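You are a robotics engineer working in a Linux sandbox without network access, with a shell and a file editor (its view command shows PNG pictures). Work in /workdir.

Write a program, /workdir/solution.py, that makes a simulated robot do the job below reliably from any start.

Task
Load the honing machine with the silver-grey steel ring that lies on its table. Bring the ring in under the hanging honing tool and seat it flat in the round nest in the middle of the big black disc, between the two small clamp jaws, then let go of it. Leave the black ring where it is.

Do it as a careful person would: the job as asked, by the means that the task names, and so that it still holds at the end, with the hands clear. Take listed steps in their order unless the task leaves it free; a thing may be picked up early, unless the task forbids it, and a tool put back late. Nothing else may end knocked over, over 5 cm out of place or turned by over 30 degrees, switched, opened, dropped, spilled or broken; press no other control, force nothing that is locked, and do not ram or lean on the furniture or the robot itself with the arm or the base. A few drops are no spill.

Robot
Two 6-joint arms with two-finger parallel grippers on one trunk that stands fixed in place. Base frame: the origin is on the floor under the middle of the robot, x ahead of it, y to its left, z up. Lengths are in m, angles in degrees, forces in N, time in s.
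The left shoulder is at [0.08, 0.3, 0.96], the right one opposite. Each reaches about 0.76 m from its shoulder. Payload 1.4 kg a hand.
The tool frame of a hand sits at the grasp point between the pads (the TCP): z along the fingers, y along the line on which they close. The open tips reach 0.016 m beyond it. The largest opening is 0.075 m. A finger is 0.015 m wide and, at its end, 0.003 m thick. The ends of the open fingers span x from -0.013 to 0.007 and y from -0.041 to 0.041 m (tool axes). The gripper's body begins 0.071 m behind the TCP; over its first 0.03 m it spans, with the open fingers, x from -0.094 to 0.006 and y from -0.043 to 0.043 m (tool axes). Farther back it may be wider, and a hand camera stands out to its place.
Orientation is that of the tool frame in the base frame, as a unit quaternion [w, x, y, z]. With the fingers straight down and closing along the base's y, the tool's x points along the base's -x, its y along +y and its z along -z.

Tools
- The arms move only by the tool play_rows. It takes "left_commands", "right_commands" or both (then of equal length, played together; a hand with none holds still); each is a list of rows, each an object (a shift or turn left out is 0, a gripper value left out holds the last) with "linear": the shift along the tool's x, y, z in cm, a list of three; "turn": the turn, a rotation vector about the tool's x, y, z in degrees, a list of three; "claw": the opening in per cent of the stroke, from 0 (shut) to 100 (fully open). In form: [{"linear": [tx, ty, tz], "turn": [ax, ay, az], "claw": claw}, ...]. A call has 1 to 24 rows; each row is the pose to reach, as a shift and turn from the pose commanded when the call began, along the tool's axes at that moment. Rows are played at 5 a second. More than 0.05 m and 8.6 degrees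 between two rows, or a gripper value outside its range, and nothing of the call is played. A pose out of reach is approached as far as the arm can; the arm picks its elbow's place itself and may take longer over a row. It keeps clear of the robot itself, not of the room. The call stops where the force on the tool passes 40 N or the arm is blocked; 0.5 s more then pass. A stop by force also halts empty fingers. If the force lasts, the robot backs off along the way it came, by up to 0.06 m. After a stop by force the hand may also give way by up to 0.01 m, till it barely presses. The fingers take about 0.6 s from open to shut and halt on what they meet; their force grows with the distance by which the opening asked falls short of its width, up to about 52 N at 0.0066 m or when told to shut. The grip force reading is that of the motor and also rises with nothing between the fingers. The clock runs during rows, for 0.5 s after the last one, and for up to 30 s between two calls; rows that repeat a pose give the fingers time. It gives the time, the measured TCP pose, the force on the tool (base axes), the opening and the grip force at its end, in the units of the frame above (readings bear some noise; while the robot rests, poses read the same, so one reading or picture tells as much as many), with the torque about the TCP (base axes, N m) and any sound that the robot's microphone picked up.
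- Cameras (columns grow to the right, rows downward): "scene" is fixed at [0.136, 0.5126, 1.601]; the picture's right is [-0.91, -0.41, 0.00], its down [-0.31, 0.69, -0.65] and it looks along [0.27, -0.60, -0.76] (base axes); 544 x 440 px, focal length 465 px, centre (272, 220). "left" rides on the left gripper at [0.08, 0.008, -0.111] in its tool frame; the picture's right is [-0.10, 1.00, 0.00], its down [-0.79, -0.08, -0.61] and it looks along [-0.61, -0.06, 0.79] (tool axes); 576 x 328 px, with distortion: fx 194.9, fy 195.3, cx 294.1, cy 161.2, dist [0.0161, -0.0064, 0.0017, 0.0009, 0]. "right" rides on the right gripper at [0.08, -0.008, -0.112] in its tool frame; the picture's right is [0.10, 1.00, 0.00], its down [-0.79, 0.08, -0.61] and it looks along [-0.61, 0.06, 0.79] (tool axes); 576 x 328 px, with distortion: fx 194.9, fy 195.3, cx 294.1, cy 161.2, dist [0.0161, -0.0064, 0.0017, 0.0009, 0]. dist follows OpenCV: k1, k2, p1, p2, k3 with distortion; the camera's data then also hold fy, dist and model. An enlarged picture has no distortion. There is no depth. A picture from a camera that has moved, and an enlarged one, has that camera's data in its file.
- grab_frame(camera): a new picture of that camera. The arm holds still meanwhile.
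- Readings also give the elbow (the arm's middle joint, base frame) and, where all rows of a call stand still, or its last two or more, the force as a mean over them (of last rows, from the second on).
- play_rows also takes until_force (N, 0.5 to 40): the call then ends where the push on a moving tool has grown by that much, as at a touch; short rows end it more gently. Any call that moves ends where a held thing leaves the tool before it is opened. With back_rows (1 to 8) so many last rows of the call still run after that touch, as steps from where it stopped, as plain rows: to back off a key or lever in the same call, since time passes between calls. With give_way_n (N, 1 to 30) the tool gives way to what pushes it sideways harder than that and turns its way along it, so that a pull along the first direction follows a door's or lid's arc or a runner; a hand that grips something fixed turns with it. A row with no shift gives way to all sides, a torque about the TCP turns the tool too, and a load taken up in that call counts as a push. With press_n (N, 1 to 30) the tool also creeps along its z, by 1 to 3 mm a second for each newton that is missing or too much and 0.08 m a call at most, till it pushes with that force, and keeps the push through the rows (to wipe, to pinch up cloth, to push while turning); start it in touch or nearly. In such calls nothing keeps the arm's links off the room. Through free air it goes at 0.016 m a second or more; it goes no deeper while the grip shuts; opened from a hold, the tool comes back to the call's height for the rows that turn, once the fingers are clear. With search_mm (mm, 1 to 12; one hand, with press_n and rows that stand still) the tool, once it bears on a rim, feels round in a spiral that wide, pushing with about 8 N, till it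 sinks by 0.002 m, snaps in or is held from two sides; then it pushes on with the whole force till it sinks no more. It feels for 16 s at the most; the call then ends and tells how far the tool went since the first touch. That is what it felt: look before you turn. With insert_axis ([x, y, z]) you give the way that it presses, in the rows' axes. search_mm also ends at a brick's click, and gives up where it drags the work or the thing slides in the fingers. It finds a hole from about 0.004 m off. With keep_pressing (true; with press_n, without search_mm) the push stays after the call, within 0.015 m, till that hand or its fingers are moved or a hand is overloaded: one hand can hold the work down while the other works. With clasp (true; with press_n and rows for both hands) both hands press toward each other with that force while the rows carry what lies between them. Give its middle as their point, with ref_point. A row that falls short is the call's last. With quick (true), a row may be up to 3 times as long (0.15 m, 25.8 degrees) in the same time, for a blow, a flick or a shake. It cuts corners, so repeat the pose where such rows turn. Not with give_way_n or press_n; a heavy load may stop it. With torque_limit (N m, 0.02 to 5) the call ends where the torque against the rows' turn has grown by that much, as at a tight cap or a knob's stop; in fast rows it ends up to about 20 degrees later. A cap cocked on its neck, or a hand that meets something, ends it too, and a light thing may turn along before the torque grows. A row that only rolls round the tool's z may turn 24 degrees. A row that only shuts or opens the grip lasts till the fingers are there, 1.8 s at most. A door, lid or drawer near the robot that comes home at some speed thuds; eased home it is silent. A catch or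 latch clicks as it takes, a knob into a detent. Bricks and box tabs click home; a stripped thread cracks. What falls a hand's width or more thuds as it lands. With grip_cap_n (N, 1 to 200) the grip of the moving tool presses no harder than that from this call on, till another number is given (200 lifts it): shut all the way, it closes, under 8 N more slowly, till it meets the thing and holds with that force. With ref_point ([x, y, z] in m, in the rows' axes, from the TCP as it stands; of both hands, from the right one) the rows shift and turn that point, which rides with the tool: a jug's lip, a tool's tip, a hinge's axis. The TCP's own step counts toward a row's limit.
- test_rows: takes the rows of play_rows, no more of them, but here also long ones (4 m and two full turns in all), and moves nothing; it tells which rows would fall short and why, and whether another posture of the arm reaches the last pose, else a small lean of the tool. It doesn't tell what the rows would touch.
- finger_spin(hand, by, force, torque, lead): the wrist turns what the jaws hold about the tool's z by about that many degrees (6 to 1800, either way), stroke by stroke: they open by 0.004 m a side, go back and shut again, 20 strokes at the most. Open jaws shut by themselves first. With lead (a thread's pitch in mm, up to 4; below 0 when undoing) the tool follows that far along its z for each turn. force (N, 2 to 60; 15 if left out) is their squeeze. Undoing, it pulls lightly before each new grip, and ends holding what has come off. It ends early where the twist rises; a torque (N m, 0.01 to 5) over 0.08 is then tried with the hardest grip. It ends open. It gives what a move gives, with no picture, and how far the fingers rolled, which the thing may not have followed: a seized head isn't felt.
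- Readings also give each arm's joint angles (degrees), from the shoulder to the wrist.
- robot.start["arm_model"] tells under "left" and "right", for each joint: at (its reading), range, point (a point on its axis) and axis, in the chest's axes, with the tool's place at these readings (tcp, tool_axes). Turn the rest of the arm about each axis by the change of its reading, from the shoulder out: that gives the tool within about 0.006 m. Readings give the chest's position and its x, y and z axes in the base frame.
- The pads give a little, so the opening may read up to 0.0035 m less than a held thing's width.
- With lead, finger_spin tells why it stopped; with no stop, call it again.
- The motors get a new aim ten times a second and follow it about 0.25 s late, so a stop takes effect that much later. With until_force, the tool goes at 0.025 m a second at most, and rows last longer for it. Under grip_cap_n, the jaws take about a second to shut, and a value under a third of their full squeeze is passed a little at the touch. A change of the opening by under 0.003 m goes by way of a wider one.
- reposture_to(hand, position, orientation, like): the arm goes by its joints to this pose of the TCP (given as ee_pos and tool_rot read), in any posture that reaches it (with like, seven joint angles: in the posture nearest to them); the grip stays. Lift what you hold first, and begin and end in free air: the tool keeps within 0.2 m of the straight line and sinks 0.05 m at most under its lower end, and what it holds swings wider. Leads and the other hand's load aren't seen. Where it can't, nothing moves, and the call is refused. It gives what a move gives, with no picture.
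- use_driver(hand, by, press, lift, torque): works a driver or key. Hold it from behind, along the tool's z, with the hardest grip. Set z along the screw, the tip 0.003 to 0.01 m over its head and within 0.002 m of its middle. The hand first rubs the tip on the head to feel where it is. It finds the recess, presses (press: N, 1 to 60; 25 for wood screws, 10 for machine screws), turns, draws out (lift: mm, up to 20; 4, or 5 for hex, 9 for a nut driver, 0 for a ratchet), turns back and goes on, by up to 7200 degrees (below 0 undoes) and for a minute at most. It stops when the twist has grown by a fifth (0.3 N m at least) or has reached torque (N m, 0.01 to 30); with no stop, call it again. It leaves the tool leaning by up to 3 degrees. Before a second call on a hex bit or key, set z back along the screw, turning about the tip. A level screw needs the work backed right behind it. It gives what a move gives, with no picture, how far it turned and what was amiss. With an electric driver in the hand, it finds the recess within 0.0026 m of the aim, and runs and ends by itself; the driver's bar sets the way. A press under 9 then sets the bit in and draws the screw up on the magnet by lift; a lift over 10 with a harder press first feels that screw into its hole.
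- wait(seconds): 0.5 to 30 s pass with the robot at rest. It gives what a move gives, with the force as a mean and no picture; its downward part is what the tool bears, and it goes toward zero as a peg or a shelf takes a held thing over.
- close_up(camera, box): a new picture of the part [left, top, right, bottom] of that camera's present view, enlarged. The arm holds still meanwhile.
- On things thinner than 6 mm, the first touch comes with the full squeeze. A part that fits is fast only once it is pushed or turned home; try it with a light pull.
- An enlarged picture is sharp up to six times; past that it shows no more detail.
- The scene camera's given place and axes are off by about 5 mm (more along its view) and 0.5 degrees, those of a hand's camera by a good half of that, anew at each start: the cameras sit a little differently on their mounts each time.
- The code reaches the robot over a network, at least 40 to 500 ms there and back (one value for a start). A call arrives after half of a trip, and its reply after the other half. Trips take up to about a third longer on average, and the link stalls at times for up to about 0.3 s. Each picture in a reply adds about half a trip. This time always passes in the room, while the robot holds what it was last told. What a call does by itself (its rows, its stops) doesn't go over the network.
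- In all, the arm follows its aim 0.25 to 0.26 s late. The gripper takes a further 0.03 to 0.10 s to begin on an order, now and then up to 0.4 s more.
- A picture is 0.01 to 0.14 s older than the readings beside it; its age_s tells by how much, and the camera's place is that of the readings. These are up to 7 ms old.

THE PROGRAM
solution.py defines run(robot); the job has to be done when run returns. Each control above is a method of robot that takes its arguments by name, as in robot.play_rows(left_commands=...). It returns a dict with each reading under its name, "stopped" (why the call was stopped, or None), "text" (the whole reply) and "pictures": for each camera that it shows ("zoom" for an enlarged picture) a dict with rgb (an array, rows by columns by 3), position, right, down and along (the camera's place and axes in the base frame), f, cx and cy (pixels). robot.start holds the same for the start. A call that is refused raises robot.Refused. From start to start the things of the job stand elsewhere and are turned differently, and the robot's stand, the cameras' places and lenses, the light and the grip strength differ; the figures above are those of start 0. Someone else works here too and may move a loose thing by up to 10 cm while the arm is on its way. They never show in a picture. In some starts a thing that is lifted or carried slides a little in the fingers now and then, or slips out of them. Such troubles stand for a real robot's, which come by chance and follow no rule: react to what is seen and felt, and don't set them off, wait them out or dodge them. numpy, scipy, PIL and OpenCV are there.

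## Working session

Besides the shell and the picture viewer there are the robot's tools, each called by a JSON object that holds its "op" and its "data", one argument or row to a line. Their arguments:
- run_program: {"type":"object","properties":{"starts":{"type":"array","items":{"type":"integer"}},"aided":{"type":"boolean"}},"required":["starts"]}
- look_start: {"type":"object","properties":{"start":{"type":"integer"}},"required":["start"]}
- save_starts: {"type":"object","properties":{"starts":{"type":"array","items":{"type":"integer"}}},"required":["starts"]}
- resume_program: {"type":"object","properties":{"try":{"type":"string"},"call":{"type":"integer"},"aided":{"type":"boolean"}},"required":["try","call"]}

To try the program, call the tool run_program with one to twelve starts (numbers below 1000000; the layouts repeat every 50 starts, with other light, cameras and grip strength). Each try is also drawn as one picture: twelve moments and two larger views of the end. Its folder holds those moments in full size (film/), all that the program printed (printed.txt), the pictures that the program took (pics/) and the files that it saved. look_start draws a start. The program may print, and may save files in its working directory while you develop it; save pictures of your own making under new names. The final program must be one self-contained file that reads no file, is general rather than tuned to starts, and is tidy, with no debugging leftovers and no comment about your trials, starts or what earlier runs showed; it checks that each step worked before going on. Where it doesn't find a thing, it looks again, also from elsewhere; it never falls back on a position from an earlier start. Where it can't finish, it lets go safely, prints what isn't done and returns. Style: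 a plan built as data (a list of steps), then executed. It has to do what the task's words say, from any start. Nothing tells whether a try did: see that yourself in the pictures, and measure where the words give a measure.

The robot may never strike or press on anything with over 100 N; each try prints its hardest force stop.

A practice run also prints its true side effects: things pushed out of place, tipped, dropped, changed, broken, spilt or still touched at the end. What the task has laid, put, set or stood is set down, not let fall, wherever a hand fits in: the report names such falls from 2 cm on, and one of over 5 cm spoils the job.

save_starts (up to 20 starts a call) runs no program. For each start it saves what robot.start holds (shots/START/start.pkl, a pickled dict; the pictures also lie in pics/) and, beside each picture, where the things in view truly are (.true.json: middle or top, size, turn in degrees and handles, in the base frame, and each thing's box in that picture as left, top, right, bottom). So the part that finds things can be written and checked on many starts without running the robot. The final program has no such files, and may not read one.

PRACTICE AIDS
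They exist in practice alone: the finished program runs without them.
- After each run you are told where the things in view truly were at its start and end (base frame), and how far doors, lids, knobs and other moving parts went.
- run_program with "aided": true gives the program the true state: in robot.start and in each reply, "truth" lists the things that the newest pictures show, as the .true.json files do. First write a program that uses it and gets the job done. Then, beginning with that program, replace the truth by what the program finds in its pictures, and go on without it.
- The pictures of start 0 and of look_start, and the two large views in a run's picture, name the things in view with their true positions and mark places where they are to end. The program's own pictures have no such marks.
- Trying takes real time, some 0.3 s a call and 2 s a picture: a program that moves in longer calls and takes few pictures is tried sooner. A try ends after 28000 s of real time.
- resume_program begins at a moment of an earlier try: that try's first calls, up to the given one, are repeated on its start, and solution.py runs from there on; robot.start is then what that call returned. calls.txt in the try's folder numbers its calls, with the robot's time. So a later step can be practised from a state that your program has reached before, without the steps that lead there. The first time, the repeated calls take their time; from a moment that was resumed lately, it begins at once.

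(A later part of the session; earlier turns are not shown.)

```bash
cd /workdir && ls && cat build.sh && wc -l src/*.py && cat src/a_vision.py
```

```text
F.pkl
S.pkl
build.sh
dev.py
e1.py
e2.py
e3.py
explib.py
geo.py
kin.py
m1.png
m2.png
mont.py
parts.py
pics
runs
shots
solution.py
src
start0
t1.py
t2.py
t3.py
t4.py
t5.py
t6.py
t7.py
t8.py
vis.py
xl.py
#!/bin/sh
cd /workdir
if [ "$1" = final ]; then cat src/[a-y]_*.py > solution.py; else cat src/[a-z]_*.py > solution.py; fi
python3 -c "import solution"
  277 src/a_vision.py
   85 src/b_things.py
  161 src/c_arm.py
  300 src/d_job.py
   81 src/z_debug.py
  904 total
"""Load the honing machine: seat the silver-grey ring in the nest under the honing tool.

The ring and the nest are found by fitting their edges to camera pictures. The hand comes in steeply
slanted, so that it passes under the honing tool, and is steered by what its own camera sees.
Lengths are in m and angles in degrees unless a table says otherwise.
"""

from collections import namedtuple
from itertools import product

import cv2
import numpy as np
from scipy.spatial.transform import Rotation

# ---------------------------------------------------------------------------------------- geometry

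UP = np.array([0.0, 0.0, 1.0])


def unit(v):
    return v / np.maximum(np.linalg.norm(v, axis=-1, keepdims=True), 1e-12)


def turn(vector):
    """Rotation matrix of a rotation vector."""
    return cv2.Rodrigues(np.radians(np.array(vector, float)))[0]


def turn_of(matrix):
    """Rotation vector of a rotation matrix."""
    return Rotation.from_matrix(matrix).as_rotvec(degrees=True)


def bearing(vector):
    return np.degrees(np.arctan2(vector[1], vector[0]))


def hand_axes(yaw, slant):
    """Tool axes with the fingers slanted from straight down towards the yaw, closing level."""
    return turn([0, 0, yaw]) @ turn([0, 180 - slant, 0])


class Pose:
    """A place and three axes."""

    def __init__(self, place=(0, 0, 0), axes=np.eye(3)):
        self.place, self.axes = np.array(place, float), np.array(axes, float)

    def __matmul__(self, other):
        return Pose(self.outward(other.place), self.axes @ other.axes)

    def inverse(self):
        return Pose(-self.place @ self.axes, self.axes.T)

    def outward(self, points):
        return np.asarray(points) @ self.axes.T + self.place

    def inward(self, points):
        return (np.asarray(points) - self.place) @ self.axes

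    def shifted(self, shift):
        return Pose(self.place + shift, self.axes)

    def towards(self, other, share):
        swing = turn_of(other.axes @ self.axes.T)
        return Pose(self.place + share * (other.place - self.place), turn(share * swing) @ self.axes)

    def tilt(self):
        return np.degrees(np.arccos(np.clip(self.axes[2, 2], -1, 1)))


# ------------------------------------------------------------------------------------------ vision

class View:
    """A picture together with its camera."""

    def __init__(self, picture):
        self.camera = Pose(picture["position"], np.array([picture["right"], picture["down"], picture["along"]]).T)
        self.dist = picture.get("dist")
        self.focal = np.array([picture["f"], picture.get("fy", picture["f"])], float)
        self.centre = np.array([picture["cx"], picture["cy"]], float) - (0.5 if self.dist is None else 0.0)
        self.grey = np.asarray(picture["rgb"], np.float32).mean(axis=2)
        self.tone = cv2.GaussianBlur(np.log(self.grey + 30.0), (0, 0), 0.6)
        self.size = np.array(self.grey.shape[::-1])

    def project(self, points):
        local = self.camera.inward(points)
        xy = np.clip(local[..., :2] / np.maximum(local[..., 2:], 1e-3), -2.0, 2.0)
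        if self.dist is not None:
            k1, k2, p1, p2, k3 = self.dist
            x, y, r2 = xy[..., 0], xy[..., 1], (xy ** 2).sum(-1)
            gain = 1 + r2 * (k1 + r2 * (k2 + r2 * k3))
            xy = np.stack([x * gain + 2 * p1 * x * y + p2 * (r2 + 2 * x * x),
                           y * gain + 2 * p2 * x * y + p1 * (r2 + 2 * y * y)], -1)
        return xy * self.focal + self.centre

    def shows(self, pixels, margin=2):
        return ((pixels >= margin) & (pixels <= self.size - 1 - margin)).all(-1)

    def sample(self, image, pixels):
        flat = pixels.reshape(len(pixels), -1, 2).astype(np.float32)
        values = cv2.remap(image, flat, None, cv2.INTER_LINEAR, borderMode=cv2.BORDER_REPLICATE)
        return values.reshape(pixels.shape[:-1])

    def box_round(self, points):
        """The box of the picture's shape that holds the points, enlarging six times at most."""
        pixels = self.project(points)
        low, high = pixels.min(0), pixels.max(0)
        size = self.size * np.clip(((high - low) / self.size).max(), 1 / 6, 0.9)
        corner = np.clip((low + high - size) / 2, 0, self.size - 1 - size)
        return [int(v) for v in (*corner, *(corner + size))]


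def circle(radius, height, count=24, shift=0.0, arc=(0, 360)):
    angle = np.radians(np.linspace(*arc, count + 1))
    return np.c_[shift + radius * np.cos(angle), radius * np.sin(angle), np.full(count + 1, height)]


class Turned:
    """A round part, given in mm by its section (radius, height), its edge circles (radius, height),
    its walls (radius, bottom, top) and any further edge lines."""

    CELL = 0.00025

    def __init__(self, section, circles, walls, lines=()):
        self.walls, self.lines, self.round = walls, list(lines), not lines
        for radius, height in circles:
            count = int(np.clip(radius * 1.2, 18, 90))
            self.lines.append(circle(radius * (1 + (np.pi / count) ** 2 / 3), height, count))
        section = np.array(section) / 1000
        (self.radius, self.top), self.bottom = section.max(0), section[:, 1].min()
        self.low = self.bottom - 0.002
        cells = np.round((section - [0, self.low]) / self.CELL).astype(np.int32)
        mask = np.zeros(cells.max(0)[::-1] + 8, np.uint8)
        cv2.fillPoly(mask, [cells], 1)
        self.mask = cv2.erode(mask, np.ones((3, 3), np.uint8)) > 0

    def hull(self, margin):
        """Points that enclose the part with a margin."""
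        return np.vstack([circle(self.radius + margin, z) for z in (self.bottom - margin, self.top + margin)])

    def hides(self, points, eye):
        """Which points this part hides from the eye, both in its own frame."""
        steps = np.r_[np.arange(0.0007, 0.01, 0.0007), np.arange(0.01, 0.14, 0.002)]
        ray = points[:, None] + unit(eye - points)[:, None] * steps[:, None]
        col = np.round(np.hypot(ray[..., 0], ray[..., 1]) / self.CELL).astype(int)
        row = np.round((ray[..., 2] - self.low) / self.CELL).astype(int)
        rows, cols = self.mask.shape
        return self.mask[row.clip(0, rows - 1), col.clip(0, cols - 1)].any(1)

    def edges(self, eye):
        """Starts and ends of the short edge pieces seen from the eye."""
        lines = list(self.lines)
        for radius, bottom, top in self.walls:
            spread = np.arccos(min(1.0, radius / 1000 / np.hypot(*eye[:2])))
            for angle in np.arctan2(eye[1], eye[0]) + np.array([-spread, spread]):
                x, y = radius * np.cos(angle), radius * np.sin(angle)
                lines.append(np.linspace([x, y, bottom], [x, y, top], int((top - bottom) / 2.5) + 1))
        starts, ends = np.vstack([line[:-1] for line in lines]) / 1000, np.vstack([line[1:] for line in lines]) / 1000
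        seen = ~self.hides((starts + ends) / 2, eye)
        return starts[seen], ends[seen]


class Fingers:
    """The outline of the open fingers in the tool frame, from that of one finger in mm."""

    round = False

    def __init__(self, opening, outline):
        starts, ends = [], []
        for a, b in zip(outline[:-1], outline[1:]):
            line = np.linspace(a, b, int(np.linalg.norm(np.subtract(a, b)) / 2.5) + 2) / 1000 + [0, opening / 2, 0]
            starts += [line[:-1], line[:-1] * [1, -1, 1]]
            ends += [line[1:], line[1:] * [1, -1, 1]]
        self.starts, self.ends = np.vstack(starts), np.vstack(ends)

    def edges(self, eye):
        return self.starts, self.ends


def edge_peaks(view, a, b, normal, reach):
    """Offsets and strengths of the contrast steps across the picture pieces from a to b."""
    offsets = np.arange(-reach - 2, reach + 3)
    along = a[:, None] + (b - a)[:, None] * np.linspace(0.05, 0.95, 8)[:, None]
    across = along[:, :, None] + normal[:, None, None] * offsets[:, None]
    profile = view.sample(view.tone, across).mean(1)
    slope = np.abs(profile[:, 2:] - profile[:, :-2]) / 2
    before, here, after = slope[:, :-2], slope[:, 1:-1], slope[:, 2:]
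    peak = (here > before) & (here >= after) & (here > 0.004)
    shift = np.where(peak, 0.5 * (before - after) / np.minimum(before - 2 * here + after, -1e-9), 0)
    strength = np.where(peak, here / (here + 0.025), 0)
    best = np.argsort(-strength, axis=1)[:, :max(3, reach // 3)]
    return np.take_along_axis(offsets[2:-2] + shift, best, 1), np.take_along_axis(strength, best, 1)


def fit(view, part, guess, place_spread, turn_spread, behind=()):
    """The pose near the guess at which the part's edges lie best on the picture's, and its support (0 to 1).

    The spreads tell how far off the guess may be; behind lists the (part, pose) that may hide it.
    """
    scale = np.array([place_spread] * 3 + [turn_spread] * 2 + [0 if part.round else turn_spread])
    rng = np.random.default_rng(0)

    def posed(x):
        return Pose(guess.place + x[:3] * scale[:3], guess.axes @ turn(x[3:] * scale[3:]))

    state, support = np.zeros(6), 0.0
    for width in (1.0, 0.35, 0.1, 0.03):
        pose = posed(state)
        starts, ends = part.edges(pose.inward(view.camera.place))
        middles = (starts + ends) / 2
        a, b, m = (view.project(pose.outward(p)) for p in (starts, ends, middles))
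        keep = view.shows(m) & (np.linalg.norm(b - a, axis=1) > 0.2)
        for other, at in behind:
            keep &= ~other.hides(at.inward(pose.outward(middles)), at.inward(view.camera.place))
        if keep.sum() < 12:
            return guess, 0.0
        a, b, m, middles = a[keep], b[keep], m[keep], middles[keep]
        normal = unit(b - a)[:, ::-1] * [-1, 1]
        jac = np.stack([((view.project(posed(state + d).outward(middles)) - m) * normal).sum(1)
                        for d in 0.01 * np.eye(6)], 1) / 0.01
        travel = width * np.percentile(np.linalg.norm(jac, axis=1), 90)
        offsets, strength = edge_peaks(view, a, b, normal, int(np.clip(2.5 * travel, 5, 110)))

        def match(steps, blur):
            miss = offsets - (steps @ jac.T)[..., None]
            pull = strength * np.exp(-0.5 * (miss / blur) ** 2)
            nearest = pull.argmax(-1)[..., None]
            weight = np.take_along_axis(pull, nearest, -1)[..., 0]
            score = weight.sum(-1) - 0.5 * ((state + steps) ** 2).sum(-1)
            return score, weight, np.take_along_axis(miss, nearest, -1)[..., 0]

        blur = max(1.0, travel / 5)
        steps = np.vstack([np.zeros(6), width * rng.normal(size=(int(3000 * width), 6))])
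        scores = np.concatenate([match(chunk, blur)[0] for chunk in np.array_split(steps, 10)])
        steps = np.vstack([steps[:1], steps[np.argsort(-scores)[:int(60 * width) + 4]]])
        for blur in np.geomspace(blur, max(0.9, blur / 4), 10):
            _, weight, miss = match(steps, blur)
            weight = weight / blur ** 2
            hessian = np.einsum("ng,gi,gj->nij", weight, jac, jac) + np.eye(6)
            steps += np.linalg.solve(hessian, ((weight * miss) @ jac - state - steps)[..., None])[..., 0]
        score, weight, _ = match(steps, blur)
        state, support = state + steps[score.argmax()], float(weight[score.argmax()].mean())
    return posed(state), support


def circle_votes(view, frame, area, circles):
    """Likely centres of a set of level circles, best first, as (score, x, y) in the frame.

    A circle is (radius, height, shift along x, dark inside, first and last angle).
    """
    cell = 0.002
    pad = int(max(c[0] + abs(c[2]) for c in circles) / cell) + 3
    xs, ys = (np.arange(round(lo / cell) - pad, round(hi / cell) + pad + 1) * cell for lo, hi in area)
    x, y = np.meshgrid(xs, ys, indexing="ij")
    total = np.zeros(x.shape, np.float32)
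    for radius, height, shift, dark_inside, arc in circles:
        pixels = view.project(frame.outward(np.stack([x, y, np.full_like(x, height)], -1)))
        flat = cv2.GaussianBlur(view.sample(view.tone, pixels), (0, 0), 0.8)
        gx, gy = (g * view.shows(pixels) for g in np.gradient(flat))
        power = gx ** 2 + gy ** 2 + 0.02 ** 2
        angle = np.radians(np.linspace(*arc, 360))
        if dark_inside:
            pairs = [(gx / np.sqrt(power), np.cos(angle)), (gy / np.sqrt(power), np.sin(angle))]
        else:
            pairs = [((gx ** 2 - gy ** 2) / power, np.cos(2 * angle)), (2 * gx * gy / power, np.sin(2 * angle))]
        cells = np.round(pad + np.array([shift + radius * np.cos(angle), radius * np.sin(angle)]) / cell).astype(int)
        for field, weights in pairs:
            kernel = np.zeros((2 * pad + 1, 2 * pad + 1), np.float32)
            np.add.at(kernel, tuple(cells), weights / len(angle) / len(circles))
            total += cv2.filter2D(field.astype(np.float32), -1, kernel)
    inner = np.s_[pad:-pad, pad:-pad]
    total, x, y = total[inner], x[inner], y[inner]
    peaks = total == cv2.dilate(total, np.ones((15, 15), np.uint8))
    return sorted(zip(total[peaks], x[peaks], y[peaks]), reverse=True)
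```

```bash
cd /workdir && cat src/b_things.py src/c_arm.py
```

```text
# ------------------------------------------------------------------------- the shapes of the things
# The machine's frame has its origin in the middle of the nest's floor, x away from the robot, z up.
# A ring's frame has its origin in the middle of its lower face.

TABLE, DISC, RIM = -0.030, -0.018, 0.010
DISC_SHIFT, DISC_RADIUS = 0.05, 0.22
FULL = (0, 360)

RING = Turned(section=[(13.9, 1), (15, 0), (29.2, 0), (30, 0.9), (30, 21.1), (29.2, 22), (15, 22), (13.9, 21)],
              circles=[(29.25, 22), (30, 21.15), (14.9, 22), (13.9, 20.9), (30, 0.9), (29.15, 0)],
              walls=[(30, 1, 21)])
NEST_SHAPE = dict(section=[(17, -18), (47, -18), (47, -1), (46, 0), (44, 0), (44, 9), (43, 10), (33.4, 10),
                           (32, 8.5), (32, 0), (17, 0)],
                  circles=[(42.9, 10), (43.9, 9), (33.35, 10), (31.85, 8.5), (31.85, 0), (43.9, 0), (46, 0),
                           (47, -1), (47, -18)],
                  walls=[(43.9, 0, 9), (47, -18, -1)])
NEST = Turned(**NEST_SHAPE)
NEST_ON_DISC = Turned(**NEST_SHAPE, lines=[circle(220, -30, 80, 50, (130, 230)), circle(220, -18, 80, 50, (115, 245))])
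NEST_CIRCLES = [(DISC_RADIUS, (TABLE + DISC) / 2, DISC_SHIFT, True, (115, 245)),
                (0.044, RIM, 0, False, FULL), (0.033, RIM, 0, False, FULL)]

FINGER_OUTLINE = [(-19.7, 0, -0.7), (-9.3, 0, 11.3), (-4.7, 0, 16.2), (5.5, 0, 16), (6.3, 2.6, 16.3),
                  (5.8, 7.7, -10.7), (5.9, 14.7, -27.9)]

# What the hand must keep clear of: boxes (two corners, mirrored in y) and upright drums (x, y, radius, bottom, top).
BOXES = [((-0.265, 0.0, -0.100), (0.300, 0.290, TABLE)),  # table
         ((-0.265, 0.0, -0.100), (-0.257, 0.290, -0.020)),  # its front lip
         ((-0.265, 0.282, -0.100), (0.300, 0.290, -0.020)),  # its side lips
         ((-0.013, 0.051, 0.010), (0.013, 0.080, 0.026)),  # clamp jaws
         ((-0.023, 0.080, DISC), (0.023, 0.220, 0.045)),  # clamp cylinders
         ((-0.090, 0.215, TABLE), (0.070, 0.290, 0.080)),  # valve blocks
         ((0.030, 0.037, 0.058), (0.070, 0.140, 0.120))]  # oil nozzles
DRUMS = [(DISC_SHIFT, 0.0, DISC_RADIUS, TABLE, DISC),  # disc
         (0.0, 0.0, 0.013, 0.162, 0.400)]  # honing tool
NEST_DRUM = (0.0, 0.0, NEST.radius, DISC, RIM)

# The hand, in mm in the tool frame; a finger's y counts from its pad.
TIP = np.array([0.0055, 0.0, 0.016])
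FINGER_EDGES = [[(6, 0, 16), (6, 3, 16), (6, 8, -11), (6, 15, -28), (6, 26, -55)],
                [(-5, 0, 16), (-20, 0, -1), (-50, 0, -35)]]
BODY = list(product((-94, -50, 6), (-43, -14, -7, 0, 7, 14, 43), (-60, -71, -101)))
CAMERA_CASE = list(product((-11, 11), (-11, 11), (-22, 0)))


def room(points, drums):
    """The least distance of these points, in the machine's frame, from the machine and further drums."""
    mirrored = np.c_[points[:, 0], np.abs(points[:, 1]), points[:, 2]]
    gaps = [np.maximum(low - mirrored, mirrored - high) for low, high in np.array(BOXES)]
    gaps += [np.c_[np.hypot(points[:, 0] - x, points[:, 1] - y) - radius,
                   np.maximum(bottom - points[:, 2], points[:, 2] - top)]
             for x, y, radius, bottom, top in DRUMS + drums]
    return min((np.linalg.norm(gap.clip(0), axis=1) + gap.max(1).clip(None, 0)).min() for gap in gaps)


def hold(slant, past):
    """The hand's pose in a ring's frame: lower tip corners at half height, this far past its middle."""
    axes = hand_axes(0, slant)
    return Pose([past, 0, RING.top - 0.0105] - axes @ TIP, axes)


def ring_candidates(view, machine):
    """Poses of the rings that seem to lie on the table or on the disc, each with its support."""
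    found = []
    for floor, area in ((TABLE, ((-0.25, 0.0), (-0.28, 0.28))), (DISC, ((-0.18, -0.01), (-0.2, 0.2)))):
        circles = [(0.0143, floor + RING.top, 0, True, FULL), (0.0297, floor + RING.top, 0, False, FULL),
                   (RING.radius, floor, 0, False, FULL)]
        spots = [(x, y) for score, x, y in circle_votes(view, machine, area, circles)
                 if score > 0.3 and np.hypot(x, y) > 0.06
                 and (np.hypot(x - DISC_SHIFT, y) < DISC_RADIUS) == (floor == DISC)]
        found += [fit(view, RING, machine @ Pose([x, y, floor]), 0.003, 2) for x, y in spots[:3]]
    return sorted((c for c in found if c[1] > 0.45), key=lambda c: -c[1])


def brightness(view, ring):
    """How light a ring's upper face and near wall look."""
    side = bearing(ring.inward(view.camera.place))
    points = np.vstack([circle(0.022, RING.top), circle(RING.radius, RING.top / 2, arc=(side - 60, side + 60))])
    return np.percentile(view.sample(view.grey, view.project(ring.outward(points))), 70)


def table_brightness(view, machine):
    pixels = view.project(machine.outward(np.linspace([-0.225, -0.25, TABLE], [-0.225, 0.25, TABLE], 40)))
    return np.percentile(view.sample(view.grey, pixels), 70)


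# ----------------------------------------------------------------------------------------- the arm

OPEN, SHUT = 0.075, 0.045
RING_WEIGHT = 3.77


def eased(count):
    return (1 - np.cos(np.linspace(0, np.pi, count + 1)[1:])) / 2


class Arm:
    """One arm with its hand camera.

    The joints are soft, so each is aimed past its goal by what load and friction will take off.
    The hand's axes are read a few degrees wrong; twist holds what the camera has shown of that.
    """

    JOINTS = [0, 1, 3, 4, 5, 6]
    SHOULDER, ELBOW, WRIST = 1, 2, [3, 4]
    STIFFNESS = np.radians([80.0, 80.0, 80.0, 10.0, 10.0, 10.0])  # N m per degree
    FRICTION = np.array([0.15, 0.6, 0.55, 0.55, 0.3, 0.3])  # degrees by which a joint trails
    STRAIGHTEST = 22.0

    def __init__(self, robot, side):
        self.robot, self.side = robot, side
        model, chest = robot.start["arm_model"][side], np.array(robot.start["chest position"])
        self.home = np.array(model["at"])[self.JOINTS]
        self.pivots = np.array(model["point"])[self.JOINTS] + chest
        self.hinges = unit(np.array(model["axis"])[self.JOINTS])
        self.home_pose = Pose(model["tcp"] + chest, turn(turn_of(np.array(model["tool_axes"]).T)))
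        self.aim, self.trim, self.load = self.home.copy(), np.zeros(6), 0.0
        self.twist, self.mount_error = Pose(), Pose()
        self.take(robot.start)
        self.lens = View(robot.start["pictures"][side])
        self.mount = self.pose.inverse() @ self.lens.camera

    def take(self, reply):
        w, x, y, z = reply[f"{self.side}_tool_rot"]
        self.read = Pose(reply[f"{self.side}_ee_pos"], Rotation.from_quat([x, y, z, w]).as_matrix())
        self.joints = np.array(reply[f"{self.side}_joint angles"])[self.JOINTS]
        self.opening = reply[f"{self.side}_grip_width"]

    @property
    def pose(self):
        return self.read @ self.twist

    def forward(self, joints, point=(0, 0, 0)):
        """The tool's pose at these joint angles, and how a point of it moves and turns with each joint."""
        link, hinges, pivots = Pose(), [], []
        for pivot, hinge, angle in zip(self.pivots, self.hinges, joints - self.home):
            hinges.append(link.axes @ hinge)
            pivots.append(link.outward(pivot))
            axes = turn(hinge * angle)
            link = link @ Pose(pivot - axes @ pivot, axes)
        pose = link @ self.home_pose @ self.twist
        return pose, np.radians(np.c_[np.cross(hinges, pose.outward(point) - pivots), np.degrees(hinges)].T)

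    def solve(self, goal, joints, firmness=0.001):
        """Joint angles for a pose. Beyond reach, a degree of the axes weighs as much as firmness in m."""
        joints, weights = np.array(joints), np.repeat([1.0, firmness], 3)
        for _ in range(60):
            pose, jac = self.forward(joints)
            miss = weights * np.r_[goal.place - pose.place, turn_of(goal.axes @ pose.axes.T)]
            jac = jac * weights[:, None]
            step = np.linalg.lstsq(jac, miss, rcond=1e-4)[0]
            if joints[self.ELBOW] <= self.STRAIGHTEST and step[self.ELBOW] < 0:
                jac[:, self.ELBOW] = 0
                step = np.linalg.lstsq(jac, miss, rcond=1e-4)[0]
            joints += step / max(1.0, np.abs(step).max() / 15)
            joints[self.ELBOW] = max(joints[self.ELBOW], self.STRAIGHTEST)
            if np.abs(step).max() < 0.01:
                break
        return joints

    def heading(self, place):
        """The yaw in which the arm stretches out towards a place."""
        return bearing(place - self.pivots[0])

    def spare_reach(self, goal):
        """How much farther than this pose the arm can reach, up to 0.03 m."""
        beyond = goal.shifted(0.03 * unit((goal.place - self.pivots[0]) * [1, 1, 0]))
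        reached = self.forward(self.solve(beyond, self.joints, firmness=0.05))[0]
        return 0.03 - np.linalg.norm(beyond.place - reached.place)

    def points(self, opening):
        """Points all over the hand, in the tool frame."""
        finger = np.vstack([np.linspace(a, b, 5) for edge in FINGER_EDGES for a, b in zip(edge, edge[1:])])
        finger = finger / 1000 + [0, opening / 2, 0]
        case = self.mount.outward(np.array(CAMERA_CASE) / 1000)
        return np.vstack([finger, finger * [1, -1, 1], np.array(BODY) / 1000, case])

    def rest_aim(self, joints, load):
        """The aim that holds the joints at these angles under this share of the ring's weight."""
        rise = np.degrees(self.forward(joints, (0, 0, 0.011))[1][2])
        return joints + self.trim + load * RING_WEIGHT * rise / self.STIFFNESS

    def play(self, aims, opening=None):
        """Send the joints through these aims; tells why the arm was stopped, if it was."""
        claw = {} if opening is None else {"claw": 100 * opening / OPEN}
        for first in range(0, len(aims), 24):
            batch = aims[first:first + 24]
            origin, *poses = (self.forward(aim)[0] @ self.twist.inverse() for aim in [self.aim, *batch])
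            rows = [{"linear": (100 * origin.inward(pose.place)).tolist(),
                     "turn": turn_of(origin.axes.T @ pose.axes).tolist(), **claw} for pose in poses]
            reply = self.robot.play_rows(**{f"{self.side}_commands": rows})
            self.aim = batch[-1]
            self.take(reply)
            if reply["stopped"]:
                return reply["stopped"]
        return None

    def follow(self, path, load, touching):
        """Take the joints along a path while the load changes evenly, and learn from what they miss."""
        previous, aims = self.joints, []
        lead = (self.aim - self.rest_aim(previous, self.load)).clip(-self.FRICTION, self.FRICTION)
        for joints, share in zip(path, eased(len(path))):
            lead = (0.7 * lead * (joints == previous) + lead * (joints != previous) + 4 * (joints - previous)).clip(-self.FRICTION, self.FRICTION)
            aims.append(self.rest_aim(joints, self.load + share * (load - self.load)) + lead)
            previous = joints
        self.load = load
        stopped = self.play(aims + aims[-1:] * 2)
        if not stopped and not touching:
            self.trim = (self.trim + 0.4 * (previous - self.joints)).clip(-self.FRICTION, self.FRICTION)
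        return stopped

    def move(self, goal, pace=0.025, load=None, touching=False):
        """Go straight to a pose, at up to pace per row, ending with this share of the ring's weight."""
        start, load = self.pose, self.load if load is None else load
        length = max(np.linalg.norm(goal.place - start.place) / pace,
                     np.linalg.norm(turn_of(goal.axes @ start.axes.T)) / 6, 3 * abs(load - self.load))
        path = [self.joints]
        for share in eased(max(2, int(np.ceil(1.6 * length)))):
            path.append(self.solve(start.towards(goal, share), path[-1]))
        return self.follow(path[1:], load, touching)

    def nudge(self, change, load=None, touching=False):
        """Turn some joints a little while the others rest, so that their friction cannot jolt the hand."""
        load = self.load if load is None else load
        count = 4 + int(2 * np.abs(change).max())
        return self.follow([self.joints + share * change for share in eased(count)], load, touching)

    def set_fingers(self, opening):
        return self.play([self.aim] * 4, opening)

    def look(self, points=None):
        """A picture from the hand's camera, enlarged round the points if any are given."""
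        if points is None:
            view = View(self.robot.grab_frame(camera=self.side)["pictures"][self.side])
        else:
            self.lens.camera = self.pose @ self.mount_error @ self.mount
            view = View(self.robot.close_up(camera=self.side, box=self.lens.box_round(points))["pictures"]["zoom"])
        view.camera = self.pose @ self.mount_error @ self.read.inverse() @ view.camera
        return view

    def square_up(self, seen):
        """Twist the hand's axes so that a thing just seen stands square; gives the move of all that was seen."""
        before = self.pose
        self.twist = Pose(axes=self.read.axes.T @ seen.axes.T @ before.axes)
        return self.pose @ before.inverse()
```

```bash
cd /workdir && cat src/d_job.py src/z_debug.py dev.py mont.py
```

```text
# ----------------------------------------------------------------------------------------- the job

HOVER = 0.019  # height of the ring over the nest's floor while it is centred
LOOKOUTS = [(-0.28, 0.0, 0.10, 38), (-0.26, -0.12, 0.14, 30), (-0.26, 0.12, 0.14, 30)]  # x, y, z, slant


class Setback(Exception):
    """A step did not work; the job goes on from the step named."""

    def __init__(self, what, resume):
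        super().__init__(what)
        self.resume = resume


class Job:
    """What is known so far, and the steps.

    machine and ring are poses as the hand's camera last saw them, held is the ring's pose in the hand,
    and seat is where the ring is to end, in the machine's frame.
    """

    def __init__(self, robot):
        self.robot = robot
        self.arm = self.machine = self.ring = self.held = self.grip = self.seat = None
        self.others = []

    # Choosing poses

    def room_at(self, hands, opening, drums):
        points = self.arm.points(opening)
        return room(np.vstack([hand.outward(points) for hand in hands]), self.others + drums)

    def best_seat(self, held, leans=(0, -2, 2, -4, 4)):
        """The ring's pose in the nest that leaves the hand the most room and reach, and how much."""
        options = []
        heading = self.arm.heading(self.machine.place)
        for lean, share in product(leans, (1.0, 0.8, 0.6, 0.4, 0.2)):
            seat = Pose([0, 0, 0], turn([0, 0, share * heading]) @ turn([0, lean, 0]))
            hand = seat @ held.inverse()
            space = self.room_at([hand, hand.shifted((HOVER + 0.005) * UP)], 0.066, [])
            reach = self.arm.spare_reach(self.machine @ hand)
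            options.append((min(space, reach, 0.008) + 0.05 * min(space, reach) - 0.0015 * abs(lean), seat))
        return max(options, key=lambda option: option[0])

    def best_grip(self):
        """The hand's pose in the ring's frame: fit for the nest if the place where the ring lies allows it."""
        past = 0.002 if self.arm.spare_reach(self.machine @ Pose([0, 0, 0], turn([0, 0, self.arm.heading(self.machine.place)])) @ hold(62, 0.002)) > 0.005 else 0.0
        ring, heading = self.machine.inverse() @ self.ring, self.arm.heading(self.ring.place)
        options = []
        for slant in (*range(35, 58, 3), *range(58, 67)):
            merit = self.best_seat(hold(slant, past).inverse(), leans=(0,))[0]
            for swing in range(-60, 61, 10):
                grip = Pose([0, 0, 0], turn([0, 0, heading + swing])) @ hold(slant, past)
                hand = ring @ grip
                space = self.room_at([hand, hand.shifted(0.03 * UP)], OPEN, [NEST_DRUM] if np.hypot(*ring.place[:2]) > 0.02 else [])
                options.append((min(space, 0.006) * 4 + min(space, 0.01) + max(merit, -0.01) - 5e-5 * abs(swing + 0.3 * heading), space, grip))
        for _, space, grip in sorted(options, key=lambda option: -option[0]):
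            if space > 0 and self.arm.spare_reach(self.ring @ grip) > 0.003:
                return grip
        raise Setback("there is no room to grip the ring", "look over the table")

    # Looking

    def adopt(self, machine, view):
        """Take over the machine's pose as seen in this view, with the hand's axes set by it."""
        correction = self.arm.square_up(machine)
        self.machine, view.camera = Pose(correction.outward(machine.place)), correction @ view.camera

    def see_ring(self, guess, place_spread, tilt_spread, behind=()):
        view = self.arm.look(guess.outward(RING.hull(2 * place_spread + 0.005)))
        ring, support = fit(view, RING, guess, place_spread, tilt_spread, behind)
        return ring if support > 0.45 else None

    def see_ring_and_nest(self, place_spread, tilt_spread):
        """Look at the held ring and the nest in one picture; gives the ring in the machine's frame."""
        guess = self.arm.pose @ self.held
        view = self.arm.look(np.vstack([guess.outward(RING.hull(0.006)), self.machine.outward(NEST.hull(0.004 + place_spread))]))
        ring, support = fit(view, RING, guess, 0.002, 2, [(NEST, self.machine)])
        if support < 0.4:
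            raise Setback("the ring is not where it was in the fingers", "check the hold")
        self.held = hold_frame(self.arm.pose.inverse() @ ring)
        for wider in (1, 1.6, 2.2):
            machine, support = fit(view, NEST, self.machine, wider * place_spread, tilt_spread, [(RING, ring)])
            if support > 0.52:
                self.adopt(machine, view)
                return self.machine.inverse() @ self.arm.pose @ self.held
        raise Setback("the nest is not seen from close by", "bring the ring before the nest")

    # Moving

    def check(self, stopped):
        if self.held is not None and not self.gripping():
            raise Setback("the ring has left the fingers", "look over the table")
        if stopped:
            raise Setback(f"the arm was stopped: {stopped}", "look over the table")

    def go(self, goal, within=None, **how):
        """Move the hand to a pose, and correct a few times if it is to come within a distance of it."""
        self.check(self.arm.move(goal, **how))
        for _ in range(4 if within else 0):
            if np.linalg.norm(goal.place - self.arm.pose.place) > within:
                self.check(self.arm.move(goal))

    def gripping(self):
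        return abs(self.arm.opening - 2 * RING.radius) < 0.004

    def carry(self, ring, **how):
        """Bring the held ring to a pose in the machine's frame."""
        self.go(self.machine @ ring @ self.held.inverse(), **how)

    def ring_motion(self):
        """How the held ring moves with each joint, in m per degree."""
        return self.arm.forward(self.arm.joints, self.held.place)[1][:3]

    def shoulder_turn(self, rise):
        return np.eye(6)[Arm.SHOULDER] * rise / self.ring_motion()[2, Arm.SHOULDER]

    def hover(self):
        """The hand's pose from which the shoulder alone lowers the ring into its seat."""
        joints = self.arm.solve(self.machine @ self.seat @ self.held.inverse(), self.arm.joints)
        joints[Arm.SHOULDER] += HOVER / self.arm.forward(joints, self.held.place)[1][2, Arm.SHOULDER]
        return self.arm.forward(joints)[0]

    # Steps

    def find_nest(self):
        view = View(self.robot.grab_frame(camera="scene")["pictures"]["scene"])
        score, x, y = circle_votes(view, Pose([0, 0, 0.89]), ((0.45, 0.95), (-0.35, 0.35)), NEST_CIRCLES)[0]
        nest, support = fit(view, NEST, Pose([x, y, 0.89]), 0.004, 0.3)
        if score < 0.5 or support < 0.4:
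            raise Setback("the nest is not seen", "find the nest")
        self.machine = Pose(nest.place)

    def choose_arm(self):
        self.arm = arm = Arm(self.robot, "left" if self.machine.place[1] > 0 else "right")
        fingers = Fingers(arm.opening, FINGER_OUTLINE)
        view = arm.look(arm.pose.outward(fingers.starts * [1.3, 1.2, 1.3]))
        seen, support = fit(view, fingers, arm.pose, 0.003, 0.0)
        if support < 0.5:
            raise Setback("the fingertips are not seen", "choose the arm")
        arm.mount_error = Pose(-arm.pose.inward(seen.place))

    def survey(self):
        arm = self.arm
        self.held = None
        if arm.opening < OPEN - 0.004:
            arm.set_fingers(OPEN)
        x, _, z = self.machine.inward(arm.pose.place)
        if z < 0.07:
            self.go(arm.pose.shifted([-0.08 if x > -0.1 else 0, 0, 0.09 - z]), load=0, touching=True)
        for x, y, z, slant in LOOKOUTS:
            place = self.machine.place + [x, y + (0.03 if arm.side == "left" else -0.04), z]
            self.go(Pose(place, hand_axes(bearing(self.machine.place - place), slant)), pace=0.035, load=0)
            view = arm.look()
            machine, support = max((fit(view, NEST_ON_DISC, self.machine.shifted(dz * UP), 0.016, 3)
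                                    for dz in (0.005, -0.01, -0.025)), key=lambda f: f[1])
            if support < 0.52:
                continue
            self.adopt(machine, view)
            machine = self.machine
            white = table_brightness(view, machine)
            rings = [(ring, brightness(view, ring) / white) for ring, _ in ring_candidates(view, machine)]
            self.others = [(*machine.inward(ring.place)[:2], RING.radius, TABLE, machine.inward(ring.place)[2] + RING.top)
                           for ring, shade in rings if shade < 0.25]
            for ring, shade in rings:
                if shade >= 0.25:
                    self.ring = self.see_ring(ring, 0.004, 3)
                    if self.ring is not None:
                        if self.ring.tilt() < 5:
                            self.ring = Pose(self.ring.place)
                        return
        raise Setback("the silver ring is not seen", "look over the table")

    def line_up(self):
        self.grip = self.best_grip()
        back = self.ring.axes @ unit(self.grip.axes[:, 2] * [1, 1, 0])
        for height, distance, spread in ((0.06, 0.02, 0.006), (0.035, 0.005, 0.003)):
            self.go((self.ring @ self.grip).shifted(height * self.ring.axes[:, 2] - distance * back))
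            ring = self.see_ring(self.ring, spread, 2)
            if ring is None:
                raise Setback("the ring is no longer where it was", "look over the table")
            self.machine = self.machine.shifted(ring.place - self.ring.place)
            self.ring = ring

    def grip_ring(self):
        self.go(self.ring @ self.grip, within=0.002, pace=0.012)
        self.arm.set_fingers(SHUT)
        if not self.gripping():
            raise Setback("the fingers missed the ring", "look over the table")
        self.held = hold_frame(self.arm.pose.inverse() @ self.ring)

    def lift(self):
        self.check(self.arm.nudge(np.zeros(6), load=0.9, touching=True))
        ring = self.machine.inverse() @ self.arm.pose @ self.held
        self.carry(ring.shifted((0.010 - ring.place[2]) * UP), load=1.0, pace=0.015, within=0.006)

    def check_hold(self):
        ring = self.see_ring(self.arm.pose @ self.held, 0.004, 4)
        if ring is None:
            raise Setback("the ring is not seen in the fingers", "check the hold")
        self.held = hold_frame(self.arm.pose.inverse() @ ring)
        merit, self.seat = self.best_seat(self.held)

    def bring_before(self):
        self.carry(Pose([-0.095, 0, 0.022], turn(0.3 * turn_of(self.seat.axes))), pace=0.02)
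        self.see_ring_and_nest(0.007, 2)
        merit, self.seat = self.best_seat(self.held)

    def bring_under(self):
        ring = self.machine.inverse() @ self.arm.pose @ self.held
        if abs(ring.place[2] - HOVER) > 0.005:
            self.carry(Pose([-0.085, 0, HOVER + 0.002], ring.axes), within=0.005)
        self.go(self.hover(), pace=0.012)

    def centre(self):
        for spread in (0.003, *[0.0015] * 9):
            ring = self.see_ring_and_nest(spread, 1)
            motion = self.ring_motion()
            if ring.place[2] < RIM - 0.003:
                return
            landing = motion[:2] - np.outer(motion[:2, Arm.SHOULDER], motion[2]) / motion[2, Arm.SHOULDER]
            miss = (ring.place + motion @ self.shoulder_turn(RIM - ring.place[2]))[:2]
            if np.linalg.norm(miss) < 0.001:
                return
            change = np.zeros(6)
            change[Arm.WRIST] = np.linalg.solve(landing[:, Arm.WRIST], -miss)
            change[np.abs(change) < 0.2] = 0
            height = ring.place[2] + motion[2] @ change
            if not RIM + 0.003 < height < HOVER + 0.008:
                change += self.shoulder_turn(HOVER - height)
            after = self.arm.forward(self.arm.joints + change)[0] @ self.held
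            if Pose(axes=self.seat.axes.T @ after.axes).tilt() > 4.5:
                self.go(self.hover())
            else:
                self.check(self.arm.nudge(change))

    def lower(self):
        height = self.machine.inward(self.arm.pose.outward(self.held.place))[2]
        self.check(self.arm.nudge(self.shoulder_turn(-0.002 - height), touching=True))
        ring = self.see_ring_and_nest(0.0015, 1)
        if ring.place[2] > RIM - 0.003:
            raise Setback("the ring has not gone into the nest", "centre the ring over the nest")
        self.check(self.arm.nudge(np.zeros(6), load=0.0, touching=True))
        ring = self.see_ring_and_nest(0.0015, 1)

    def let_go(self):
        self.arm.set_fingers(0.068)
        self.held = None
        self.go(self.arm.pose.shifted(0.03 * UP - 0.04 * self.seat.axes[:, 0]), pace=0.01)

    def check_seat(self):
        self.go(self.machine @ self.seat @ Pose([-0.10, 0, 0.08], hand_axes(0, 50)))
        view = self.arm.look(self.machine.outward(NEST.hull(0.015)))
        nest, seen = fit(view, NEST, self.machine, 0.004, 1.5, [(RING, self.machine)])
        ring, support = fit(view, RING, nest, 0.003, 3, [(NEST, nest)])
        ring = nest.inverse() @ ring
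        if not (seen > 0.5 and support > 0.45 and np.linalg.norm(ring.place) < 0.004 and ring.tilt() < 3):
            raise Setback("the ring does not lie flat in the nest", "withdraw")

    def withdraw(self):
        self.go(self.machine @ self.seat @ Pose([-0.25, 0, 0.12], hand_axes(0, 40)))


def hold_frame(held):
    """A ring's pose in the tool frame, turned about its own axis so that x points away from the hand."""
    up = held.axes[:, 2]
    ahead = unit(np.cross([0, 1, 0], up))
    return Pose(held.place, np.c_[ahead, np.cross(up, ahead), up])


Step = namedtuple("Step", "name action")
PLAN = [Step("find the nest", Job.find_nest),
        Step("choose the arm", Job.choose_arm),
        Step("look over the table", Job.survey),
        Step("line up with the ring", Job.line_up),
        Step("grip the ring", Job.grip_ring),
        Step("lift the ring", Job.lift),
        Step("check the hold", Job.check_hold),
        Step("bring the ring before the nest", Job.bring_before),
        Step("bring the ring under the tool", Job.bring_under),
        Step("centre the ring over the nest", Job.centre),
        Step("lower the ring into the nest", Job.lower),
        Step("let go", Job.let_go),
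        Step("check the seat", Job.check_seat),
        Step("withdraw", Job.withdraw)]


def run(robot):
    job, names = Job(robot), [step.name for step in PLAN]
    index, setbacks = 0, 0
    while index < len(PLAN):
        try:
            PLAN[index].action(job)
            index += 1
        except Setback as setback:
            print(f"{names[index]}: {setback}")
            setbacks += 1
            if setbacks > 4:
                return
            index = names.index(setback.resume)


# ================= development logging only =================
import pickle, time
np.set_printoptions(precision=1, suppress=True, linewidth=220)
LOG = []
LINES = []
import builtins
def print(*a):
    t = ' '.join(str(x) for x in a); LINES.append(t)
    if not t.startswith((' ', '==')): builtins.print(t)
STATE = dict(step='', truth=None, t=0, job=None)
def _ang(R):
    y, r, p = Rotation.from_matrix(R).as_euler('ZXY', degrees=True); return np.array([y, (180 - p + 180) % 360 - 180, r])
def _truth():
    T = STATE['truth']
    if not T: return ''
    r = [t for t in T if t['name'] == 'raw ring']; n = STATE.get('nest')
    if not r or n is None: return ''
    return f"TRUE ring {1000*(np.array(r[0]['centre'])-n-[0,0,.011])} tilt {r[0].get('tilt')}"
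class Spy:
    def __init__(s, robot):
        s._r = robot; s.start = robot.start; s.Refused = robot.Refused; s.note(robot.start)
    def note(s, o):
        STATE['truth'] = o.get('truth') or STATE['truth']; STATE['t'] = o.get('t', STATE['t']); STATE['reply'] = o if 't' in o else STATE.get('reply')
        for t in o.get('truth') or []:
            if t['name'] == 'honing nest': STATE['nest'] = np.array(t['top'])
    def __getattr__(s, k):
        f = getattr(s._r, k)
        def g(**kw):
            STATE['calls'] = STATE.get('calls', 0) + 1
            o = f(**kw); s.note(o)
            if o.get('stopped'): print('      STOPPED', o['stopped'], '|', o['text'][:600])
            elif 'sound' in o.get('text', '').lower() or 'heard' in o.get('text', '').lower(): print('      SOUND', o['text'][-200:])
            for c, p in (o.get('pictures') or {}).items():
                LOG.append(dict(tag=STATE['step'][:22], cam=kw.get('camera'), pic=p, truth=o.get('truth'), fits=[], call=STATE['calls']))
            return o
        return g
_fit = fit
def fit(view, part, guess, a, b, behind=()):
    pose, sup = _fit(view, part, guess, a, b, behind)
    name = {id(RING): 'RING', id(NEST): 'NEST', id(NEST_ON_DISC): 'NEST_ON_DISC'}.get(id(part), 'FINGERS')
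    job = STATE['job']
    rel = 1000 * job.machine.inward(pose.place) if job.machine is not None else ''
    print(f"      fit {name} sup {sup:.2f} moved {1000*(pose.place-guess.place)} turned {turn_of(pose.axes@guess.axes.T)} in-machine {rel}")
    if LOG: LOG[-1]['fits'].append(dict(name=name, guess=(guess.place, guess.axes), pose=(pose.place, pose.axes), sup=sup, spread=(a, b), cam=view.camera.place, behind=[(o is RING, p.place, p.axes) for o, p in behind]))
    return pose, sup
_follow = Arm.follow
MOVES = []
def follow(self, path, load, touching):
    q0 = self.joints; trim = self.trim
    r = _follow(self, path, load, touching); goal = self.forward(path[-1])[0]
    h = turn([0, 0, -self.heading(self.pose.place)]); job = STATE['job']; m = job.machine.inverse() @ self.pose
    lag = self.aim - self.rest_aim(self.joints, self.load) + self.trim
    MOVES.append(dict(q0=q0, goal=path[-1], q=self.joints, lag=lag, load=load, touching=touching, trim=trim, step=STATE['step']))
    print(f"    #{STATE['calls']} t{STATE['t']} miss {1000*h@(self.pose.place-goal.place)} hand {1000*m.place} {_ang(m.axes)} ask {(path[-1]-q0).clip(-9,9)} got {(self.joints-q0).clip(-9,9)} lag {lag} elb {self.joints[2]} w {1000*self.opening:.1f} L{self.load}", _truth())
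    return r
Arm.follow = follow
_srn = Job.see_ring_and_nest
def srn(self, *a):
    r = _srn(self, *a); h = self.held.inverse()
    print(f"    SEEN ring {1000*r.place} tilt {np.degrees(r.axes[:2,2])} tip {1000*h.outward(TIP)} {_ang(h.axes)}", _truth())
    return r
Job.see_ring_and_nest = srn
_br = brightness
def brightness(view, ring):
    b = _br(view, ring); print(f"      brightness {b:.0f} white {table_brightness(view, STATE['job'].machine):.0f} at {1000*STATE['job'].machine.inward(ring.place)}"); return b
def _wrap(step):
    def f(job):
        STATE['step'] = step.name; STATE['job'] = job; print('==', step.name, 't', STATE['t'], 'call', STATE.get('calls', 0))
        r = step.action(job)
        if step.name == 'line up with the ring': print('    grip', _ang(job.grip.axes), 1000 * job.grip.outward(TIP))
        if step.name in ('check the hold', 'bring the ring before the nest') and job.held is not None:
            h = job.held.inverse(); print('    held tip', 1000 * h.outward(TIP), _ang(h.axes), 'merit %.1f' % (1000 * job.best_seat(job.held)[0]), 'seat', turn_of(job.seat.axes) if job.seat else None)
        return r
    return step._replace(action=f)
PLAN = [_wrap(s) for s in PLAN]
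_run = run
def run(robot):
    try: _run(Spy(robot))
    finally: pickle.dump(LOG, open('log.pkl', 'wb')); pickle.dump(MOVES, open('moves.pkl', 'wb')); open('debug.txt', 'w').write('\n'.join(LINES) + '\n')
import pickle,json,sys,time,glob
from mont import mont
for f in sorted(glob.glob('/workdir/src/[a-y]_*.py')): exec(compile(open(f).read(),f,'exec'))
np.set_printoptions(precision=2,suppress=True,linewidth=200)
def tr(truth,name):
    t=[t for t in truth if t['name']==name][0]; return np.array(t.get('centre',t.get('top')))
def draw(view,items,flip=False,S=1,rgb=None):
    im=(255*((view.grey[...,None].repeat(3,2) if rgb is None else rgb)/255.)**.7).astype('uint8')
    if S!=1: im=cv2.resize(im,None,fx=S,fy=S,interpolation=cv2.INTER_CUBIC)
    im=np.ascontiguousarray(im)
    for k,(part,pose) in enumerate(items):
        a,b=part.edges(pose.inward(view.camera.place))
        for u in view.project(pose.outward((a+b)/2)):
            u=np.round((u+.5)*S-.5).astype(int)
            if 0<=u[0]<im.shape[1] and 0<=u[1]<im.shape[0]: im[u[1]:u[1]+2,u[0]:u[0]+2]=[(255,0,0),(0,255,0),(255,0,255)][k%3]
    return im[::-1,::-1] if flip else im
def logs(run,starts,tags):
    for s in starts:
        for l in pickle.load(open(f'runs/{run}_start{s}/log.pkl','rb')):
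            if l['tag'] in tags: yield s,l
def tilt(p): return np.degrees(p.axes[:2,2])
import sys,pickle,numpy as np,cv2
from PIL import Image
def mont(ims,cols,fn,labels=None,W=576,H=None):
    H=H or max(i.shape[0] for i in ims)
    out=np.zeros(((len(ims)+cols-1)//cols*H,cols*W,3),'uint8')
    for k,im in enumerate(ims):
        im=np.ascontiguousarray(im[:H,:W]).copy()
        if labels: cv2.putText(im,str(labels[k]),(4,14),0,0.5,(255,255,0),1)
        out[k//cols*H:k//cols*H+im.shape[0],k%cols*W:k%cols*W+im.shape[1]]=im
    Image.fromarray(out).save(fn)
if __name__=='__main__':
    L=pickle.load(open(sys.argv[1]+'/log.pkl','rb'))
    if len(sys.argv)>2: L=[l for l in L if l['tag'] in sys.argv[2:]]
    ims=[(l['pic']['rgb'] if l['cam']=='scene' else l['pic']['rgb'][::-1,::-1]) for l in L]
    ims=[(255*(i/255.)**.8).astype('uint8') for i in ims]
    ims=[i if i.shape[0]<=328 else i[56:384] for i in ims]
    mont(ims,3,'m1.png',[l['tag'] for l in L])
```

```bash
cd /workdir && ./build.sh final && wc -l solution.py && ls runs | tail -20
```

```text
823 solution.py
004_start4
005_start4
006_start16
007_start0
007_start16
008_start0
008_start10
008_start15
008_start27
008_start3
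008_start5
009_start0
009_start16
009_start5
010_start0
010_start1
010_start16
010_start2
010_start3
010_start5
```

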